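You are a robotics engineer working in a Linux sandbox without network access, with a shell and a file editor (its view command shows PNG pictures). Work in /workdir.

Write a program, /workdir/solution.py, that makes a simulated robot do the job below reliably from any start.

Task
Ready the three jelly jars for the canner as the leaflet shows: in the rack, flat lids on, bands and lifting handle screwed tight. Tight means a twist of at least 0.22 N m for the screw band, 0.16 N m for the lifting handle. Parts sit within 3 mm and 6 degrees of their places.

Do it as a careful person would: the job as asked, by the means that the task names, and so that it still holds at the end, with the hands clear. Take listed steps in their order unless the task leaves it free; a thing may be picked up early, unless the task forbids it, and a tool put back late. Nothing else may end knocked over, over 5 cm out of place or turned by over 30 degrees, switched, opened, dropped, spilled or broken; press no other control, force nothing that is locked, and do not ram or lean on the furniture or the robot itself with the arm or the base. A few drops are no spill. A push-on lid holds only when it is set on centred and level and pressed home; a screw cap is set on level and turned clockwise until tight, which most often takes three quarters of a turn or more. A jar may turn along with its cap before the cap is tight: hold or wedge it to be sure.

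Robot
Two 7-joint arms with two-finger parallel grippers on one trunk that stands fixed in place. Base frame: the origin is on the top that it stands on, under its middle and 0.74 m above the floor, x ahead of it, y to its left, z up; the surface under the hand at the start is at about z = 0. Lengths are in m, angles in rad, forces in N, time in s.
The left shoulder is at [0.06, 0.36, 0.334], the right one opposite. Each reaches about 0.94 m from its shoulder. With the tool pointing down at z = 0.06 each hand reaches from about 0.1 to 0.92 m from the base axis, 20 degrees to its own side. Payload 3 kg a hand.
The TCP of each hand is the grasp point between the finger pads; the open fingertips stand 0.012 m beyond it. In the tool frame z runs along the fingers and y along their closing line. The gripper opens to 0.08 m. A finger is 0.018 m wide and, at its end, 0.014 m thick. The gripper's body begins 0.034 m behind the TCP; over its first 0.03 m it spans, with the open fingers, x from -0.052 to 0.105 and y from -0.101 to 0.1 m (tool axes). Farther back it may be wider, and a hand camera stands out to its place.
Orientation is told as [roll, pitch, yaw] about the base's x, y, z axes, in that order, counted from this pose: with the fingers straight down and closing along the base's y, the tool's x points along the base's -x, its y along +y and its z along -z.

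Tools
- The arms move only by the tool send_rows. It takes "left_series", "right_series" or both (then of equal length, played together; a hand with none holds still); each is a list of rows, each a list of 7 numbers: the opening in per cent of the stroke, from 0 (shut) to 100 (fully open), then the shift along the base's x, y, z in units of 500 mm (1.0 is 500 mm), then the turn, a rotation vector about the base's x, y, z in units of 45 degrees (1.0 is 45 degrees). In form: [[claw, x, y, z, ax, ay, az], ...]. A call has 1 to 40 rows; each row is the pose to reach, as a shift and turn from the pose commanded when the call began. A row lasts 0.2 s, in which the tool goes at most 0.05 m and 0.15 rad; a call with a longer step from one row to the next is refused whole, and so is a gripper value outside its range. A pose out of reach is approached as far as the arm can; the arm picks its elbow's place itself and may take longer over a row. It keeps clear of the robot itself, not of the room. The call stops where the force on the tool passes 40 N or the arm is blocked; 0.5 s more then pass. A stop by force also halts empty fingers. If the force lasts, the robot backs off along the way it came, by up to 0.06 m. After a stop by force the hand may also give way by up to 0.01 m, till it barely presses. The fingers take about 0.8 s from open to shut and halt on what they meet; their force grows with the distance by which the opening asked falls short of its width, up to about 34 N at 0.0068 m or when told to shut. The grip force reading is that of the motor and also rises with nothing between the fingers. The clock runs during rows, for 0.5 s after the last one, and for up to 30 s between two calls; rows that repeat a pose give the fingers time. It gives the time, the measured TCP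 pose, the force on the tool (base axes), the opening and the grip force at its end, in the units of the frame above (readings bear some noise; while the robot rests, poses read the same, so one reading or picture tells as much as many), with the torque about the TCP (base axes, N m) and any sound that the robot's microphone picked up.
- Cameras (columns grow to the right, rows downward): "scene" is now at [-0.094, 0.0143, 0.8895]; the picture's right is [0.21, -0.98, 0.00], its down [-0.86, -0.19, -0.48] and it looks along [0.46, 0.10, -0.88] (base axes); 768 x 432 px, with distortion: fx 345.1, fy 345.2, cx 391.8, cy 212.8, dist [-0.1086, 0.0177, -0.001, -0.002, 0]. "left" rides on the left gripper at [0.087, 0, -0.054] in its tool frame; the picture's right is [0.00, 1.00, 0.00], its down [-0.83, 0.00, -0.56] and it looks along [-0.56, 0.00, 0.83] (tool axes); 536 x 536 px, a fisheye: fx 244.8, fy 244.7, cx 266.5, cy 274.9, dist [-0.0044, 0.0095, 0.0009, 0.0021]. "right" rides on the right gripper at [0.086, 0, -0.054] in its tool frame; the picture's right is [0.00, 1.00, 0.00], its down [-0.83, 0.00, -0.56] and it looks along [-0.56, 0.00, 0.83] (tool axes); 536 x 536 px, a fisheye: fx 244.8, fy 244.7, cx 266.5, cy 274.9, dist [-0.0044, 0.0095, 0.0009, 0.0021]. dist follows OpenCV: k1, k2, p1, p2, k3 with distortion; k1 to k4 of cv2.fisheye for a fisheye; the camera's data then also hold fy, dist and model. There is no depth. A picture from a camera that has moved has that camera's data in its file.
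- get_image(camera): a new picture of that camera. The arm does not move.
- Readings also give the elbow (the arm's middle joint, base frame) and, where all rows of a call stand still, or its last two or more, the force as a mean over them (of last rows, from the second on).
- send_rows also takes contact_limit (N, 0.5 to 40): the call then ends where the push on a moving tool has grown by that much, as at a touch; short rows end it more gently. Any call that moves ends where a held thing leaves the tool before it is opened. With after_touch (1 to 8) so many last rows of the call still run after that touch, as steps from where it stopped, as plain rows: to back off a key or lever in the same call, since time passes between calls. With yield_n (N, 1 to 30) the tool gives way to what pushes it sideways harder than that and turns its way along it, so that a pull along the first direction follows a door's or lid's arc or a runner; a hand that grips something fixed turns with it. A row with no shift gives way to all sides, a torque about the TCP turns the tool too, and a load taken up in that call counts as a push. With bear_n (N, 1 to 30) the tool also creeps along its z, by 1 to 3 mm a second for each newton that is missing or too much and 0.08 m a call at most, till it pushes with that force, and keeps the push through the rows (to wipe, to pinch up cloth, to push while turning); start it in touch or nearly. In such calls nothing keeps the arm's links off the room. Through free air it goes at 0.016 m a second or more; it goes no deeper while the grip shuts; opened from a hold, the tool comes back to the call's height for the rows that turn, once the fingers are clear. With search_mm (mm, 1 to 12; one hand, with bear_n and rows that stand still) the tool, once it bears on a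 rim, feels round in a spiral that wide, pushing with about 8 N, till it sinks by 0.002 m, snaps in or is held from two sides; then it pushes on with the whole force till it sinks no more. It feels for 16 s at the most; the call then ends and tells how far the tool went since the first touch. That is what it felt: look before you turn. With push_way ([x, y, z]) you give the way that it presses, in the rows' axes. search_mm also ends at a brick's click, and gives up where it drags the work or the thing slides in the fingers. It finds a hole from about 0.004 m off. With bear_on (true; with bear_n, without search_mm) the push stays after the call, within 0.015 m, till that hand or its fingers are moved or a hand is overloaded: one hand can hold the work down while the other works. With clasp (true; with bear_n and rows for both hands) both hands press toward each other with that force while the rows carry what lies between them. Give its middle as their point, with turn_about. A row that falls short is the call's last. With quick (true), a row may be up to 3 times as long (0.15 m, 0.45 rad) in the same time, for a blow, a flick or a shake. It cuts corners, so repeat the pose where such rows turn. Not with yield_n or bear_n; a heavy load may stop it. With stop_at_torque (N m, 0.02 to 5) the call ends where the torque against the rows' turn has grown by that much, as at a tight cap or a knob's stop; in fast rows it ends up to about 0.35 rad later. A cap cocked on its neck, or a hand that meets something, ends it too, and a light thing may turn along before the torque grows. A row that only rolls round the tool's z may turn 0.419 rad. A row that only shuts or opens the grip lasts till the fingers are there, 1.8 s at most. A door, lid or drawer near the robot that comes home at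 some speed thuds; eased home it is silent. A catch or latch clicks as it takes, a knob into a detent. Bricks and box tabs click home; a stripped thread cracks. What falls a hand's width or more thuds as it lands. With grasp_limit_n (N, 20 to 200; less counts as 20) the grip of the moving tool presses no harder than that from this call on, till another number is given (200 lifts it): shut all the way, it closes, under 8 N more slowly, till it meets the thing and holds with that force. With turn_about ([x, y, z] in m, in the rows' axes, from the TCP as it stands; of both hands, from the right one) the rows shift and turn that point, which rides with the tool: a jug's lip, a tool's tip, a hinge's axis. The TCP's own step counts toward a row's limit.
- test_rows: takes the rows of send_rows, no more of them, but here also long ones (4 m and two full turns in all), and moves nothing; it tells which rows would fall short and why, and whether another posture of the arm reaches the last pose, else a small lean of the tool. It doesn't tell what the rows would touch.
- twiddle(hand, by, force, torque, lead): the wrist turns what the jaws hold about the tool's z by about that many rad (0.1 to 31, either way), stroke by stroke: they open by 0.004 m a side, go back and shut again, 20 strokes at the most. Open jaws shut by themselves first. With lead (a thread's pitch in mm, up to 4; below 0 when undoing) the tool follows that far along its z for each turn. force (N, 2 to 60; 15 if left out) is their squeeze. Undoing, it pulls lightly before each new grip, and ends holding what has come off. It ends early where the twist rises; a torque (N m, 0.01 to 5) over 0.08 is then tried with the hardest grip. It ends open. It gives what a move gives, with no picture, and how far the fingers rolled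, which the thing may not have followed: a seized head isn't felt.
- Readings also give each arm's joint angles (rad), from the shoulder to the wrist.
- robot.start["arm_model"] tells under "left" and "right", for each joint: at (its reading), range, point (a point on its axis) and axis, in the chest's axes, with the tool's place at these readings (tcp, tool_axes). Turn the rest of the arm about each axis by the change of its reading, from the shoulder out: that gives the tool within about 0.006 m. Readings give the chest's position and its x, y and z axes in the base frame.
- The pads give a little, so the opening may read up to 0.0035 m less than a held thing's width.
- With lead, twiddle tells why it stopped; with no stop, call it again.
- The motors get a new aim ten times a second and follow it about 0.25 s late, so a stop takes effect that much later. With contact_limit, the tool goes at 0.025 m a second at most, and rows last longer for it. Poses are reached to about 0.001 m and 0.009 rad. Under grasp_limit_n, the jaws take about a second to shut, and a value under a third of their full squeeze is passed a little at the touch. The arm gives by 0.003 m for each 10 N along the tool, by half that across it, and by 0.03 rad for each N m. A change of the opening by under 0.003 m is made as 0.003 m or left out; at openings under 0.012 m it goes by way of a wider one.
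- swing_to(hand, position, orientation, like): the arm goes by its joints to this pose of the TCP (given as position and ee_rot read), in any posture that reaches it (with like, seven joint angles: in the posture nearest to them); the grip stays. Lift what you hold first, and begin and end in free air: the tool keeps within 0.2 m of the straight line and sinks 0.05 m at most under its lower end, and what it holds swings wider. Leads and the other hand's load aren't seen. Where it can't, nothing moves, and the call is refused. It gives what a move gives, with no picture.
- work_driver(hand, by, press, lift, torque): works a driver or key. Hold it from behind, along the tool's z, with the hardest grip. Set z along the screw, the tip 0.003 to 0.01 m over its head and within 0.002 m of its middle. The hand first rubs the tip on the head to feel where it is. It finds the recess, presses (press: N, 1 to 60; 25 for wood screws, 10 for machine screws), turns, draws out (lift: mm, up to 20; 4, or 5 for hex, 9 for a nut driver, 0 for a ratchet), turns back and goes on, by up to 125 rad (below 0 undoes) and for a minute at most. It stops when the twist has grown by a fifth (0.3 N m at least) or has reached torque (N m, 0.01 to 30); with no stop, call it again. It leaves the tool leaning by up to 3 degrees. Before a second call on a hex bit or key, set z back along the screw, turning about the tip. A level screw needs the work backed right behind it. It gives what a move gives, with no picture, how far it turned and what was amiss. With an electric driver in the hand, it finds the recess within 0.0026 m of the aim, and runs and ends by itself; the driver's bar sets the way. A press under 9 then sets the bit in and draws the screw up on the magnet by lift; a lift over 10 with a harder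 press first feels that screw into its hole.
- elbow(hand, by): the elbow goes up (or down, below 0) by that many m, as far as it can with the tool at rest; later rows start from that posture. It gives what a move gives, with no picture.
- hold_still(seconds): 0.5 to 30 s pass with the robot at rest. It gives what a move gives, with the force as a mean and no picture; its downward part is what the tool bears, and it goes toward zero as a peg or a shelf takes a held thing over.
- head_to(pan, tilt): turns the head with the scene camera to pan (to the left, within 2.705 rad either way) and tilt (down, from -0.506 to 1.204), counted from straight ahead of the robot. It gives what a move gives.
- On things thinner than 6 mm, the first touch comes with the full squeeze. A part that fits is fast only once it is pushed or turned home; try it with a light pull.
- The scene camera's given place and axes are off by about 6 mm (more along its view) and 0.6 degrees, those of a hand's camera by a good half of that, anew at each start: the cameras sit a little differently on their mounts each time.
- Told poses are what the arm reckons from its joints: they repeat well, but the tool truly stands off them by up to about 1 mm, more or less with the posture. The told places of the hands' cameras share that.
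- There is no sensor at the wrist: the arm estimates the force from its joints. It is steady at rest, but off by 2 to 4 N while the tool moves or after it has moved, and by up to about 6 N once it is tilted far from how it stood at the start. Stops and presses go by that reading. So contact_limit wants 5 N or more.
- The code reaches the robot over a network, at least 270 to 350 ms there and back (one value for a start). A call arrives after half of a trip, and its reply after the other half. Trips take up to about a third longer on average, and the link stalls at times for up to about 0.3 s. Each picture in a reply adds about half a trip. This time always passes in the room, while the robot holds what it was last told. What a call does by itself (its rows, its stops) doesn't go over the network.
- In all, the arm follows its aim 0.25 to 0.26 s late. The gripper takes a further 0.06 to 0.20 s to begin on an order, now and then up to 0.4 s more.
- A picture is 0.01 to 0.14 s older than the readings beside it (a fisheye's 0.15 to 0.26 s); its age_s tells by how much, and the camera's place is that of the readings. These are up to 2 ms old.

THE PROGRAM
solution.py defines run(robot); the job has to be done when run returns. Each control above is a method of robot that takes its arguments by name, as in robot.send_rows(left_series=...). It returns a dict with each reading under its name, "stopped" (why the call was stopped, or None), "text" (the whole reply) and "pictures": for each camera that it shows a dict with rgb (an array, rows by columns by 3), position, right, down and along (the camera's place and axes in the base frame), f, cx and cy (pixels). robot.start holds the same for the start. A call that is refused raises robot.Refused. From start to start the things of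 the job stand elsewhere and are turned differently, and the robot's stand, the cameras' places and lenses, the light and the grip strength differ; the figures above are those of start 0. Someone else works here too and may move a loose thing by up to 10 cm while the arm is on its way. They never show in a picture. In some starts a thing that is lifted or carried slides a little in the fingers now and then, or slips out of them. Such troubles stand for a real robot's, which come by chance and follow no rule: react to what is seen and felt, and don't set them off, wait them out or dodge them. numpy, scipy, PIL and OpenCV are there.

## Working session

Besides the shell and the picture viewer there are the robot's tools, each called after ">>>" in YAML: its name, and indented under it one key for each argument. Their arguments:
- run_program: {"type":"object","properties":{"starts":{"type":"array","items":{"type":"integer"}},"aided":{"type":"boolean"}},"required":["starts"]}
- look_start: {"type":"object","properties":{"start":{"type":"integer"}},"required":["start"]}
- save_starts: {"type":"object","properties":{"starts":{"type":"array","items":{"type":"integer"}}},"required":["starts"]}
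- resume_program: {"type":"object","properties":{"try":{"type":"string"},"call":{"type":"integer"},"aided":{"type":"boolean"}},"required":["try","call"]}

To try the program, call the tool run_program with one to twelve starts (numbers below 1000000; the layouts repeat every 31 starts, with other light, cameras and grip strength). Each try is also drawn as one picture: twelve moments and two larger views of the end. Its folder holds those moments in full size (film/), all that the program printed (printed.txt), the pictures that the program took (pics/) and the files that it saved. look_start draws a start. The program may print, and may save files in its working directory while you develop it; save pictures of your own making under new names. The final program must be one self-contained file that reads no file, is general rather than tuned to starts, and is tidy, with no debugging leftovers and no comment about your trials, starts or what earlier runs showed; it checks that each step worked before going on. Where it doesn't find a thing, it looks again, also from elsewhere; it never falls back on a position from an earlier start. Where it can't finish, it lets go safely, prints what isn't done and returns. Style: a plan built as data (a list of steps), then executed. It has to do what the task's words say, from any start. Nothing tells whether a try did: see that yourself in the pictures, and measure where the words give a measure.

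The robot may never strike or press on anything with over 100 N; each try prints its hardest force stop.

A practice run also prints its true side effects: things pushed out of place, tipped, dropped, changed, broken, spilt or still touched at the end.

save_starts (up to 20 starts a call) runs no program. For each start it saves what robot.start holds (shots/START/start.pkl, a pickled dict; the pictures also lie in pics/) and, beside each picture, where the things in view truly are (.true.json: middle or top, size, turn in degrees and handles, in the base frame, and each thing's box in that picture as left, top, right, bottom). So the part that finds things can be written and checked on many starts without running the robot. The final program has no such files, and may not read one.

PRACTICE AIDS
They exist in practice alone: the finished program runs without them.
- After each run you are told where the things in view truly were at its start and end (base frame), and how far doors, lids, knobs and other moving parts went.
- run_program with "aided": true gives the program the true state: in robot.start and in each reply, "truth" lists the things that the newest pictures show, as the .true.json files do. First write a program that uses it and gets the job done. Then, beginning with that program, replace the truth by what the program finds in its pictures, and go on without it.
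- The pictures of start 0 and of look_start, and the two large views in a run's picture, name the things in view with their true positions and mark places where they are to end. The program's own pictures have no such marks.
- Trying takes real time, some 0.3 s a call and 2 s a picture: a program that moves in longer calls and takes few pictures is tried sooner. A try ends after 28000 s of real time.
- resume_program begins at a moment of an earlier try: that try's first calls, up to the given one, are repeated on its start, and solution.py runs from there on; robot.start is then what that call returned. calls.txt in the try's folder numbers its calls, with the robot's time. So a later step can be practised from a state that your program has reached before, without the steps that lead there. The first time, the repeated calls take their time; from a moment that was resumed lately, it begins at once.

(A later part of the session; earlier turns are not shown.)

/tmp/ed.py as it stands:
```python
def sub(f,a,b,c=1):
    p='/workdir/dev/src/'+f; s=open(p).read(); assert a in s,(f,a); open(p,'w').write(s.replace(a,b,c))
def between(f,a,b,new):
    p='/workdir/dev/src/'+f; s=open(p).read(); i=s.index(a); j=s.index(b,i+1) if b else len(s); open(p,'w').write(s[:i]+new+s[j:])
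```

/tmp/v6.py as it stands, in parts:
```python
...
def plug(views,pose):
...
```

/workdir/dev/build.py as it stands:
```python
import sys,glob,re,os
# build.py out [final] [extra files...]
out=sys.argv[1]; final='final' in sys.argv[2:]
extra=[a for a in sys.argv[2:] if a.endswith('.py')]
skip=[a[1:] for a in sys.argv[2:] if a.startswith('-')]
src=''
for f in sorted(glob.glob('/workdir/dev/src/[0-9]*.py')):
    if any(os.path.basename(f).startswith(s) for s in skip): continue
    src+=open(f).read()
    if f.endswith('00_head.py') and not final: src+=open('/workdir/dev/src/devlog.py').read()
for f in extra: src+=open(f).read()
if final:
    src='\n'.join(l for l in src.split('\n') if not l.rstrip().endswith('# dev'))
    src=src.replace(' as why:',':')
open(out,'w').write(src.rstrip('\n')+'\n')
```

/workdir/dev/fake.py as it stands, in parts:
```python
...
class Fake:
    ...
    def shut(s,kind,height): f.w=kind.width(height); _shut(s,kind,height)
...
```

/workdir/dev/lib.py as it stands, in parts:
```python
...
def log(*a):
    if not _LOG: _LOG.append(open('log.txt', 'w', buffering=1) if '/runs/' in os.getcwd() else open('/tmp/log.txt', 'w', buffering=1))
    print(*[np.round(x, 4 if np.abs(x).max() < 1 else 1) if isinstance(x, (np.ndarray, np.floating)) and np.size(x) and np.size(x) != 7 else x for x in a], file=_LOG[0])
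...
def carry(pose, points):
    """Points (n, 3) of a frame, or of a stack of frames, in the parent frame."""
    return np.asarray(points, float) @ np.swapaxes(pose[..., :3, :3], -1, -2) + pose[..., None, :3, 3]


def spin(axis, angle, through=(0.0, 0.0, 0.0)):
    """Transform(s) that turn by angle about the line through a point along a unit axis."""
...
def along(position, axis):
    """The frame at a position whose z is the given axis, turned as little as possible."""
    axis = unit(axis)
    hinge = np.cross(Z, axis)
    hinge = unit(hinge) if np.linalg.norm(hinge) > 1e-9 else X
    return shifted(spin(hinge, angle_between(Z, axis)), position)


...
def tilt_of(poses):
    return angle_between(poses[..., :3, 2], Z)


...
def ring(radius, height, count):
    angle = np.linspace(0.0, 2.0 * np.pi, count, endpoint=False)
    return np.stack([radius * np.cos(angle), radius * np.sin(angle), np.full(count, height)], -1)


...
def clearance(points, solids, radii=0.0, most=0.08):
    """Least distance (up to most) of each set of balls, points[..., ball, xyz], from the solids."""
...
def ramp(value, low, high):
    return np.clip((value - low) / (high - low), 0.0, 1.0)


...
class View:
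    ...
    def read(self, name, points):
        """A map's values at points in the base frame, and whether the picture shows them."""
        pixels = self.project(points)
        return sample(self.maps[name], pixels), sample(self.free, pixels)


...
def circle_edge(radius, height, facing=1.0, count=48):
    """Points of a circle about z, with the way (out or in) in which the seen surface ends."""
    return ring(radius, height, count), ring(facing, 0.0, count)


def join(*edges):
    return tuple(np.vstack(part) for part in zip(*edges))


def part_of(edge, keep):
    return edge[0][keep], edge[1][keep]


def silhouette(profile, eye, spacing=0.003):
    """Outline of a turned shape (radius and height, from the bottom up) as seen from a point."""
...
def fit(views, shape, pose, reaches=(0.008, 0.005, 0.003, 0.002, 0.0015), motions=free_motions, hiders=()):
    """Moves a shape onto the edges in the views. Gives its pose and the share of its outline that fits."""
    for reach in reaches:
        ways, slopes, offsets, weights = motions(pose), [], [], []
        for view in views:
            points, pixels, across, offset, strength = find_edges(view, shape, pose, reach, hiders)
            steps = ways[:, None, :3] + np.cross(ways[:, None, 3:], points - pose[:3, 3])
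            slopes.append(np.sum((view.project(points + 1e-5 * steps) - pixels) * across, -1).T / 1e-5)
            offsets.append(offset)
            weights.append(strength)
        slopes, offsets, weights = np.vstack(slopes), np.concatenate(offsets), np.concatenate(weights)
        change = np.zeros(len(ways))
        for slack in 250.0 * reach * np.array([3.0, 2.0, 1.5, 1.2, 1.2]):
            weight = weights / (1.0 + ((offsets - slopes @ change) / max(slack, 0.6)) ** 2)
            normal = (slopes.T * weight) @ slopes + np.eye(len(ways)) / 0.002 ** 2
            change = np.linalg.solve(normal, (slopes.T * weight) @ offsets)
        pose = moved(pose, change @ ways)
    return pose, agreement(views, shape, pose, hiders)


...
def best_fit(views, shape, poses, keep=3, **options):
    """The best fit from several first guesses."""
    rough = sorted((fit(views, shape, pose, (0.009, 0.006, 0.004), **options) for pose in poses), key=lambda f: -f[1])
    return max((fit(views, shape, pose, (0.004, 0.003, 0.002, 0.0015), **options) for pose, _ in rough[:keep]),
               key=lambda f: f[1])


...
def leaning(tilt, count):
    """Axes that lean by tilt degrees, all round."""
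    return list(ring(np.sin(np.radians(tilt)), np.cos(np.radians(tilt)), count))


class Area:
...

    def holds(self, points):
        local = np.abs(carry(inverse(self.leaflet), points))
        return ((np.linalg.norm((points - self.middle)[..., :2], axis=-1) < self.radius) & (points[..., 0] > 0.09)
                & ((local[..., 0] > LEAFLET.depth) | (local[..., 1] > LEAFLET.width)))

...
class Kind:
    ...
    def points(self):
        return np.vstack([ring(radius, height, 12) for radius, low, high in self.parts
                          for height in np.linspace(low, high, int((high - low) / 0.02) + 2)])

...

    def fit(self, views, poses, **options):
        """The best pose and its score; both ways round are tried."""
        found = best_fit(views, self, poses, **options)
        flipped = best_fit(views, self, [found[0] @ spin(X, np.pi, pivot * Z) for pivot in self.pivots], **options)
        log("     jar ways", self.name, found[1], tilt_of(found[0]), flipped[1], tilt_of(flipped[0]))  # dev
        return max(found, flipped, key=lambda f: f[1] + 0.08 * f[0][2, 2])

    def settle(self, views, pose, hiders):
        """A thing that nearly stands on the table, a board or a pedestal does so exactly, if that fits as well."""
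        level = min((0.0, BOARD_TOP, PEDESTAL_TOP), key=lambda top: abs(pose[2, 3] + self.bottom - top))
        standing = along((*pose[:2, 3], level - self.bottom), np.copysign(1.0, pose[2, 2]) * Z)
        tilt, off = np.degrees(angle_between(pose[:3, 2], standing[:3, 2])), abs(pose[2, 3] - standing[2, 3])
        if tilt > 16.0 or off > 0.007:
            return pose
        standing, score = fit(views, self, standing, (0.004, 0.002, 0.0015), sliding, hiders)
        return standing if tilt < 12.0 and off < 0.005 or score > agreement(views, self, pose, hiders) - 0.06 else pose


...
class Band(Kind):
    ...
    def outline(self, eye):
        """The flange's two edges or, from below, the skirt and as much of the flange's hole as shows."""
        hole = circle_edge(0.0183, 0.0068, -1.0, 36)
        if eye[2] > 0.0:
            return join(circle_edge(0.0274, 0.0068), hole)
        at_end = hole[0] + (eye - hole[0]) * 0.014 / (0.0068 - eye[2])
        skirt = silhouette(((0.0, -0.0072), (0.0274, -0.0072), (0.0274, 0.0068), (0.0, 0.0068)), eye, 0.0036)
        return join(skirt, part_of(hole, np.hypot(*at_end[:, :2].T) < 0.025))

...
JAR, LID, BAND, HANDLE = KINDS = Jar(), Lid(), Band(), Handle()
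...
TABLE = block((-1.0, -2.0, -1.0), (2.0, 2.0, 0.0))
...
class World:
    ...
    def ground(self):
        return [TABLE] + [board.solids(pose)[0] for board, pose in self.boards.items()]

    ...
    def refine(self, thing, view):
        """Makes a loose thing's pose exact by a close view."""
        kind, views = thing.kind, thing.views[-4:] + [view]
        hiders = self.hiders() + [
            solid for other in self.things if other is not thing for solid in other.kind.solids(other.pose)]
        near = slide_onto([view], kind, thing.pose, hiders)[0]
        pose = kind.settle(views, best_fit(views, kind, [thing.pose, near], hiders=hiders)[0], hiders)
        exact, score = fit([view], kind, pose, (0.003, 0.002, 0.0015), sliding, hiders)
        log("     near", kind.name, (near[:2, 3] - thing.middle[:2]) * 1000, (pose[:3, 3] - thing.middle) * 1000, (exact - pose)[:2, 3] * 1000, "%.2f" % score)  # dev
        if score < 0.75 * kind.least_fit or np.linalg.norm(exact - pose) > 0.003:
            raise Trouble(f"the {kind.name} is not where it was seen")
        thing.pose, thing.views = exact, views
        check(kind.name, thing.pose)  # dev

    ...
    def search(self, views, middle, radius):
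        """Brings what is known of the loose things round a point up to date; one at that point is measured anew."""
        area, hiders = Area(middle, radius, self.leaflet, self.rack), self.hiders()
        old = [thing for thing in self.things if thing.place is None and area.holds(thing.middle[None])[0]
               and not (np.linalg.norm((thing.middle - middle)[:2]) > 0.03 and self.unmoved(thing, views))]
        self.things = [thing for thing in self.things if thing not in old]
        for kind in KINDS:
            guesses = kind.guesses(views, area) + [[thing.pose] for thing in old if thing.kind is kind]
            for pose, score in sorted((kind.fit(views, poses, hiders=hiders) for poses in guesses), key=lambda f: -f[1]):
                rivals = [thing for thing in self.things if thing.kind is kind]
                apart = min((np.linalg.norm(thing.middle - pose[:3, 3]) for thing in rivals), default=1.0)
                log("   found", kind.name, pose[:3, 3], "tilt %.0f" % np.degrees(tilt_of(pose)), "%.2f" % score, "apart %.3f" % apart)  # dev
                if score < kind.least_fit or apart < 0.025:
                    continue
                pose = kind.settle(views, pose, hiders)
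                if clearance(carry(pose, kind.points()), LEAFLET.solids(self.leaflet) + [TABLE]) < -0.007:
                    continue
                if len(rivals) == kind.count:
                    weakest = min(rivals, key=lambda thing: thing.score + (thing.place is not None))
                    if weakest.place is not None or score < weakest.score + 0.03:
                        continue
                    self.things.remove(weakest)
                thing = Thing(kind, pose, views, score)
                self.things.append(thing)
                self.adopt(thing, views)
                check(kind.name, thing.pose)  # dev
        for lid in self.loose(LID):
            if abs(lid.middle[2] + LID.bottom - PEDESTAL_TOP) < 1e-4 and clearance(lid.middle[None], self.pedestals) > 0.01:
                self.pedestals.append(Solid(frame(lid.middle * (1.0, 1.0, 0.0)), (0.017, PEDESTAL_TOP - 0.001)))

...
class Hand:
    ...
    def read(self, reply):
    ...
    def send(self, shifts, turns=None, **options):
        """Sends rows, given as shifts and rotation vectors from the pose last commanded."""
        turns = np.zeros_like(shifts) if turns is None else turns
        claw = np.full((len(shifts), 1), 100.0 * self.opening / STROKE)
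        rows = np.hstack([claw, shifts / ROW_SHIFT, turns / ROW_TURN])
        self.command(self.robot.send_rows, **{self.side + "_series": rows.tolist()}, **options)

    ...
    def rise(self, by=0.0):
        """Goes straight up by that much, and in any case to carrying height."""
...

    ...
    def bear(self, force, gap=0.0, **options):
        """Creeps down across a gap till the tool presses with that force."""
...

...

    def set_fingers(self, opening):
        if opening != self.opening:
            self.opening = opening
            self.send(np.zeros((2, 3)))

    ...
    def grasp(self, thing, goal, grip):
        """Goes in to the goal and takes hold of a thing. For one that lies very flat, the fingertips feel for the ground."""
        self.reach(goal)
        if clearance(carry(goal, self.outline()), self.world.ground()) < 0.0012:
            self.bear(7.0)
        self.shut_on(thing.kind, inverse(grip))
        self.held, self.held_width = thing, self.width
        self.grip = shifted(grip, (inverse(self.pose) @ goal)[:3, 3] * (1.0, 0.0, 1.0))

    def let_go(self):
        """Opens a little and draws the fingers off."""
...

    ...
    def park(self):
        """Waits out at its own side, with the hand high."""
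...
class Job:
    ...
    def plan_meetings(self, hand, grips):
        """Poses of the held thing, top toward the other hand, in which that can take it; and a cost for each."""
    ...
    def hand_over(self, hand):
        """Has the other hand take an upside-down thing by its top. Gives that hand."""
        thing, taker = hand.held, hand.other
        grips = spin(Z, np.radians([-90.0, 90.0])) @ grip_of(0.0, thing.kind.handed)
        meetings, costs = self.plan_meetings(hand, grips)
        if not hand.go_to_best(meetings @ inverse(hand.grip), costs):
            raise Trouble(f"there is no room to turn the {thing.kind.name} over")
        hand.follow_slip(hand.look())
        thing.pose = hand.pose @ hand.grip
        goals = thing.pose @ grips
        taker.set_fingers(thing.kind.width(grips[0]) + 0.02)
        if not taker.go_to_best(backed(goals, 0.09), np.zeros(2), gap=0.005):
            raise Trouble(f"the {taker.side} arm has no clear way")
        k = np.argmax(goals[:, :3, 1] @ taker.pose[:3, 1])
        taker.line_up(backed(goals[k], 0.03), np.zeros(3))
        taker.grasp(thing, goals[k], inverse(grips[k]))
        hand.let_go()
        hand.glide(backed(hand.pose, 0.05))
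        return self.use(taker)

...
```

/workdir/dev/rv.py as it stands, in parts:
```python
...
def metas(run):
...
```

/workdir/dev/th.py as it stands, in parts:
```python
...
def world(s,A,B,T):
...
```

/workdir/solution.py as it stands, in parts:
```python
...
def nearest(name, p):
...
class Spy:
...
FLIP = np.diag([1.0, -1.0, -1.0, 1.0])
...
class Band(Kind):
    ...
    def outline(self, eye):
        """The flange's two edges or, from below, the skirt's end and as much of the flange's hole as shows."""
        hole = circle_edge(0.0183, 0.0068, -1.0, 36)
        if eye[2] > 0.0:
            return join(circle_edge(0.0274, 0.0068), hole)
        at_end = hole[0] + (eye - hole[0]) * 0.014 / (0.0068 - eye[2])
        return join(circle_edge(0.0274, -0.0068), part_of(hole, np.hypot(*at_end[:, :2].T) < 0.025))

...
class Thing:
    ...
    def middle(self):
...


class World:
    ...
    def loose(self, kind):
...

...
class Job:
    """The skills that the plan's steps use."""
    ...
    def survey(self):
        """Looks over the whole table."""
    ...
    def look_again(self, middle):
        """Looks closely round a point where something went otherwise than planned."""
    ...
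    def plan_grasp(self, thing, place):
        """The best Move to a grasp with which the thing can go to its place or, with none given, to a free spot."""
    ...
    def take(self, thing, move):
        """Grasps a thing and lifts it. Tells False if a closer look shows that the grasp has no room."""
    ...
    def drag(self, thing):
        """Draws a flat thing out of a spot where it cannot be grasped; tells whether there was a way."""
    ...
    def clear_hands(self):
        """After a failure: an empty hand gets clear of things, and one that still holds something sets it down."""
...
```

```bash
cd /workdir; cat > /tmp/e2.py <<'E'
exec(open('/tmp/ed.py').read())
sub('36_things.py','''        """The flange's two edges or, from below, the skirt and as much of the flange's hole as shows."""''','''        """The flange's two edges or, from below, the skirt's end and as much of the flange's hole as shows."""''')
sub('36_things.py','''        skirt = silhouette(((0.0, -0.0072), (0.0274, -0.0072), (0.0274, 0.0068), (0.0, 0.0068)), eye, 0.0036)
        return join(skirt, part_of(hole, np.hypot(*at_end[:, :2].T) < 0.025))''','''        return join(circle_edge(0.028, -0.0075), part_of(hole, np.hypot(*at_end[:, :2].T) < 0.025))''')
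between('36_things.py','''    def fit(self, views, poses, **options):
        """The best pose and its score; both ways round are tried."""''','    def settle','''    def fit(self, views, poses, hiders):
        """The best pose and its score. Both ways round are tried; it is more likely upright, and not sunk into the ground."""
        def merit(pose, score):
            sunk = -clearance(carry(pose, self.points()), hiders + [TABLE])
            return score + 0.08 * pose[2, 2] - 0.3 * ramp(sunk, 0.004, 0.009)

        found = best_fit(views, self, poses, hiders=hiders)
        flipped = best_fit(views, self, [found[0] @ spin(X, np.pi, pivot * Z) for pivot in self.pivots], hiders=hiders)
        log("     jar ways", self.name, found[1], tilt_of(found[0]), flipped[1], tilt_of(flipped[0]), merit(*found), merit(*flipped))  # dev
        return max(found, flipped, key=lambda way: merit(*way))

''')
between('36_things.py','''    def fit(self, views, poses, **options):
        return best_fit(views, self, poses, **options)''','    def holds','''    def fit(self, views, poses, hiders):
        """The best pose and its score. The underside is told by the dark line round its plug."""
        pose, score = best_fit(views, self, poses, hiders=hiders)
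        turn_over, lines = spin(X, np.pi, 0.00075 * Z), []
        pose = pose if pose[2, 2] > 0.0 else pose @ turn_over
        for view in views:
            light, shown = view.read("light", carry(pose, SPOKES))
            light, shown = light.reshape(9, -1), (shown * view.read("gold", carry(pose, SPOKES))[0]).reshape(9, -1)
            depth = (np.minimum(light[:-4], light[4:]) - light[2:-2]).max(0)
            lines += list(depth[np.minimum(shown[0], shown[-1]) > 0.3] > 0.06)
        log("     lid ways", sum(lines), len(lines))  # dev
        return pose @ turn_over if sum(lines) > 0.33 * max(len(lines), 24) else pose, score

''')
sub('36_things.py','''        for view in views:
            light, shown = view.read("light", carry(pose, SPOKES))
            light, shown = light.reshape(9, -1), (shown * view.read("gold", carry(pose, SPOKES))[0]).reshape(9, -1)
''','''        spokes = np.array([carry(pose, ring(radius, 0.002, 24)) for radius in np.linspace(0.0145, 0.0225, 9)])
        for view in views:
            light, gold = view.read("light", spokes)[0], np.prod(view.read("gold", spokes), 0)
''')
sub('36_things.py','np.minimum(shown[0], shown[-1]) > 0.3','np.minimum(gold[0], gold[-1]) > 0.3')
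sub('36_things.py','''    def fit(self, views, poses, **options):
        pose, score = best_fit(views, self, poses, **options)
        return pose, score * self.likeness''','''    def fit(self, views, poses, hiders):
        pose, score = best_fit(views, self, poses, hiders=hiders)
        return pose, score * self.likeness''')
sub('40_world.py','kind.fit(views, poses, hiders=hiders)','kind.fit(views, poses, hiders)')
sub('40_world.py','np.linalg.norm(exact - pose) > 0.003','np.linalg.norm(exact - pose) > 0.004')
sub('50_hand.py','''    def set_fingers(self, opening):''','''    def lift_off(self):
        """Rises a hair, since fingertips that touch the ground jam when they open or shut."""
        height = self.pose[2, 3]
        for _ in range(4):
            if self.pose[2, 3] < height + 0.0005:
                self.send(np.outer((1.0, 1.0), 0.0006 * Z))

    def set_fingers(self, opening):''')
sub('50_hand.py','''            self.bear(7.0)
''','''            self.bear(7.0)
            self.lift_off()
''')
sub('60_job.py','''        thing.pose = hand.pose @ hand.grip
        self.world.things.append(thing)
        hand.let_go()
        hand.rise()
''','''        thing.pose = hand.pose @ hand.grip
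        hand.lift_off()
        self.world.things.append(thing)
        hand.let_go()
        hand.rise()
''')
sub('60_job.py','''        meetings, costs = self.plan_meetings(hand, grips)
''','''        hand.park()
        meetings, costs = self.plan_meetings(hand, grips)
''')
E
python3 /tmp/e2.py; python3 dev/build.py dev/lib.py; grep -n "\.fit(" dev/src/*; grep -n "def clearance" -A22 dev/src/10_geometry.py; cat > /tmp/v7.py <<'E'
import sys,glob; sys.path.insert(0,'/workdir/dev')
import lib as L, rv, numpy as np
L.log=lambda *a:print('   ',*a[1:]) if 'lid ways' in a[0] else None
S=[('031_start70',(151,153,155),(.293,.197,.005)),('031_start70',(179,181,183),(.293,.197,.005)),('032_start68',(70,72,74),(.546,-.09,.002)),('032_start68',(76,78,80),(.546,-.09,.002)),('032_start68',(132,134,136),(.546,-.09,.002)),('032_start81',(73,75,77),(.547,-.125,.002)),('032_start81',(79,81,83),(.547,-.125,.002)),('023_start18',(178,180,182),(.504,.042,.002)),('029_start60',(140,142,144),(.446,-.156,.003))]
for run,ns,p in S:
    M=rv.metas(run); V=[rv.view(L,M[n]) for n in ns]; pose,s=L.LID.fit(V,[L.along(np.array(p),L.Z)],[]); print(run,pose[:3,3].round(4),round(np.degrees(L.tilt_of(pose))),round(s,2))
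S=[('032_start68',(126,128,130),(.44,.086,.008),180),('032_start68',(132,134,136),(.44,.086,.008),180),('032_start68',(151,153,155),(.436,.11,.008),180),('032_start81',(129,131,133),(.475,.085,.008),180),('032_start81',(135,137,139),(.475,.085,.008),180),
('023_start24',(353,355,357),(.3,-.564,.008),0),('023_start9',(368,370,372),(.264,-.511,.008),0),('023_start9',(396,398,400),(.51,-.372,.008),0),('029_start36',(323,325,327),(.164,-.071,.008),0),('029_start38',(288,290,292),(.163,-.047,.008),0),('029_start40',(277,279,281),(.266,-.516,.008),0),('031_start78',(282,284,286),(.16,-.069,.008),0),('032_start81',(175,177,179),(.37,.68,.008),0)]
for run,ns,p,tilt in S:
    M=rv.metas(run); V=[rv.view(L,M[n]) for n in ns]
    pose,s=L.BAND.fit(V,[L.along(np.array(p),a) for a in [L.Z]+L.leaning(20,6)],[]); print(run,tilt,pose[:3,3].round(4),round(np.degrees(L.tilt_of(pose))),round(s,2))
E
python3 /tmp/v7.py
```

```text
dev/src/40_world.py:243:            for pose, score in sorted((kind.fit(views, poses, hiders) for poses in guesses), key=lambda f: -f[1]):
129:def clearance(points, solids, radii=0.0, most=0.08):
130-    """Least distance (up to most) of each set of balls, points[..., ball, xyz], from the solids."""
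131-    least = np.full(points.shape[:-2], most)
132-    if least.size:
133-        flat = points.reshape(-1, 3)
134-        low, high = flat.min(0), flat.max(0)
135-        reach = most + np.max(radii)
136-        for solid in solids:
137-            centre = solid.pose[:3, 3]
138-            if np.linalg.norm(centre - np.clip(centre, low, high)) < solid.bound + reach:
139-                least = np.minimum(least, (solid.distance(points) - radii).min(-1))
140-    return least
141-
142-
    38 50
031_start70 [0.292  0.1978 0.0021] 176 0.75
    20 45
031_start70 [0.2928 0.198  0.0037] 177 0.72
    16 72
032_start68 [ 0.5462 -0.0901 -0.0028] 3 0.88
    45 72
032_start68 [ 0.5458 -0.0897  0.0014] 179 0.96
    29 48
032_start68 [ 0.5468 -0.0879  0.0049] 175 0.74
    16 72
032_start81 [ 0.5467 -0.1242 -0.0024] 2 0.86
    34 72
032_start81 [ 0.5466 -0.125   0.0013] 178 0.89
    0 62
023_start18 [0.5047 0.0429 0.0038] 5 0.83
    2 68
029_start60 [ 0.4459 -0.157   0.0046] 4 0.72
032_start68 180 [0.4399 0.0864 0.0058] 179 0.67
032_start68 180 [0.4399 0.0863 0.0087] 179 0.68
032_start68 180 [0.4355 0.1101 0.008 ] 177 0.66
032_start81 180 [0.4745 0.0855 0.006 ] 179 0.76
032_start81 180 [0.4745 0.0855 0.0079] 178 0.76
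023_start24 0 [ 0.3    -0.5643  0.0081] 0 0.85
023_start9 0 [ 0.2644 -0.511   0.0084] 0 0.92
023_start9 0 [ 0.5102 -0.3719  0.0087] 1 0.94
029_start36 0 [ 0.1628 -0.0711  0.0071] 1 0.87
029_start38 0 [ 0.163  -0.048   0.0073] 1 0.91
029_start40 0 [ 0.2656 -0.5166  0.0078] 1 0.79
031_start78 0 [ 0.1591 -0.0691  0.0068] 1 0.85
032_start81 0 [0.3697 0.6803 0.0075] 0 0.96
```

```bash
cd /workdir; cat > dev/x_flip.py <<'E'


_run = run
def run(robot):
    if not os.getcwd().endswith(('start112', 'start113')):
        return _run(robot)
    robot = Spy(robot)
    job = Job(robot); world = job.world
    for hand in job.hands:
        hand.rise(max(0.37 - hand.pose[2, 3], 0.0)); hand.rest = hand.q
    job.survey()
    def near(kind, spot):
        thing = min(world.loose(kind), key=lambda t: np.linalg.norm(t.middle - spot))
        t = nearest(kind.name, spot); log("TRUE", t['centre'], t['tilt'], "believed", thing.middle, np.degrees(tilt_of(thing.pose)))
        print(kind.name, "true", t['centre'], t['tilt'], "believed", thing.middle.round(4), round(np.degrees(tilt_of(thing.pose))))
        return thing
    for kind in (LID, BAND):
        try:
            thing = min(world.loose(kind), key=lambda t: tilt_of(t.pose) + abs(t.middle[0] - 0.37))
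            log("STEP flip", kind.name)
            move = job.plan_grasp(thing, None); assert job.take(thing, move)
            hand = move.hand; hand.grip = hand.grip @ FLIP; thing.pose = thing.pose @ FLIP
            down(job)
            spot = thing.middle.copy()
            log("STEP look", kind.name)
            job.look_again(spot); thing = near(kind, spot)
            log("STEP drag", kind.name)
            print("drag", job.drag(thing)); spot = thing.middle.copy(); print("  due", spot)
            job.look_again(spot); thing = near(kind, spot)
            log("STEP back", kind.name)
            move = job.plan_grasp(thing, None); assert job.take(thing, move)
            down(job)
            spot = thing.middle.copy()
            job.look_again(spot); thing = near(kind, spot)
            log("STEP again", kind.name)
            move = job.plan_grasp(thing, None); assert job.take(thing, move)
            down(job)
        except Exception as trouble:
            print("TROUBLE", kind.name, trouble); log("TROUBLE", __import__("traceback").format_exc())
            job.clear_hands()


def down(job):
    for k in range(3):
        try:
            job.variety = 0.4 * k
            return job.clear_hands()
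        except Trouble as trouble:
            print("again", trouble); log("TROUBLE", trouble)
E
cat dev/dry.sh; python3 dev/build.py solution.py dev/x_flip.py; cp -r dev/src dev/src_033; time dev/dry.sh 21 22 23 25 2>&1 | tail -30
```

```text
#!/bin/bash
export OMP_NUM_THREADS=1 OPENBLAS_NUM_THREADS=1
cd /workdir; python3 dev/build.py dev/lib.py
echo "$@" | tr ' ' '\n' | xargs -P2 -I{} sh -c 'timeout 500 python3 dev/fake.py {} 2>&1 | uniq -c | tail -6 | cut -c1-170'
      1 SIGHT 21 left (42.4 0.0 24.5 p-60.0 r0.0) wrist az 60 [(-60, 25, 26, 0), (-165, 55, 32, 1), (-105, 55, 32, 1)]
      1 21 calls 286 clock 591 cpu 37.9 [12]
      1 Trying again: the left arm has no clear way
      1 SIGHT 22 left (34.0 0.0 35.2 p-44.0 r0.0) wrist az 30 [(-75, 25, 32, 0), (-165, 55, 31, 0), (149, 40, 32, 0)]
      1 22 calls 285 clock 598 cpu 49.4 [14]
      1 SIGHT 25 left (31.5 0.0 37.5 p-40.0 r0.0) wrist az 30 [(-134, 40, 26, 0), (-74, 25, 32, 0), (-164, 40, 26, 0)]
      1 25 calls 222 clock 475 cpu 22.0 [9]
      1 SIGHT 23 left (44.0 0.0 26.5 p-64.0 r0.0) wrist az 45 [(-134, 55, 26, 0), (-59, 25, 31, 0), (-179, 55, 32, 0)]
      1 23 calls 268 clock 564 cpu 34.8 [12]
real	1m13.554s
user	2m24.421s
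sys	0m0.356s
```

```bash
cd /workdir; tail -25 dev/fake.py | cut -c1-220; tail -5 solution.py; python3 -c "import ast;ast.parse(open('solution.py').read())"
```

```text
        job.overviews=[View(f.start['pictures']['scene'])]
    Job.survey=survey; Job.look_again=lambda s,m:None
    import types; Hand.look=lambda s:types.SimpleNamespace(eye=(s.pose@s.mount)[:3,3])
    def sight(s,hand):
        hid=hand.chain.solids(hand.q)+s.world.standing(); V=hand.other.look_at_other(hid); hand.other.park(); r=s.world.rack[:3,3]; tube=carry(hand.pose@hand.grip,np.linspace(-0.06,0.03,7)[:,None]*Z)
        print("SIGHT",n,hand.side,S.describe(hand.grip),"wrist az %.0f"%np.degrees(np.arctan2(-hand.pose[1,2],-hand.pose[0,2])),[(int(np.degrees(np.arctan2(*(v.eye-r)[1::-1]))),int(np.degrees(np.arctan2(v.eye[2]-.08,np.l
    Job.sight=sight
    Hand.follow_slip=Hand.past_load=Hand.press=lambda s,v:True
    World.refine=lambda *a:None; World.locate_stack=World.still_placed=World.locate_rack=World.review_rack=lambda *a:True
    def shut(s,kind,height): f.w=kind.width(height); _shut(s,kind,height)
    Hand.shut_on=shut
    Hand.bear=lambda s,force,gap=0,**k: s.glide(shifted(s.pose,-gap*Z),0.0016)
    def gtt(s,hand,thing): f.cur=thing; return _gtt(s,hand,thing)
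    Job.close_on=gtt
    f.job=job=Job(f)
    plan=[st for st in PLAN if st.kind is HANDLE or st.place<len(g('jar'))]
    un=job.carry_out(plan)
    return f,[u.words for u in un]+[sum(1 for l in open(S._LOG[0].name) if l.startswith('PLAN'))]
_hover,_shut,_gtt=Job.hover,Hand.shut_on,Job.close_on
RACKYAW=90
import os; ONLY=os.environ.get('ONLY')
if __name__=='__main__':
    import os; os.chdir('/tmp')
    for n in map(int,sys.argv[1:]):
        t=time.time(); S._LOG[:]=[open(f'/tmp/dry{n}.txt','w',buffering=1)]; f,un=dry(n); print(n,'calls',f.n,'clock',round(f.r['clock']),'cpu',round(time.time()-t,1),un,flush=True)
        try:
            job.variety = 0.4 * k
            return job.clear_hands()
        except Trouble as trouble:
            print("again", trouble); log("TROUBLE", trouble)
```

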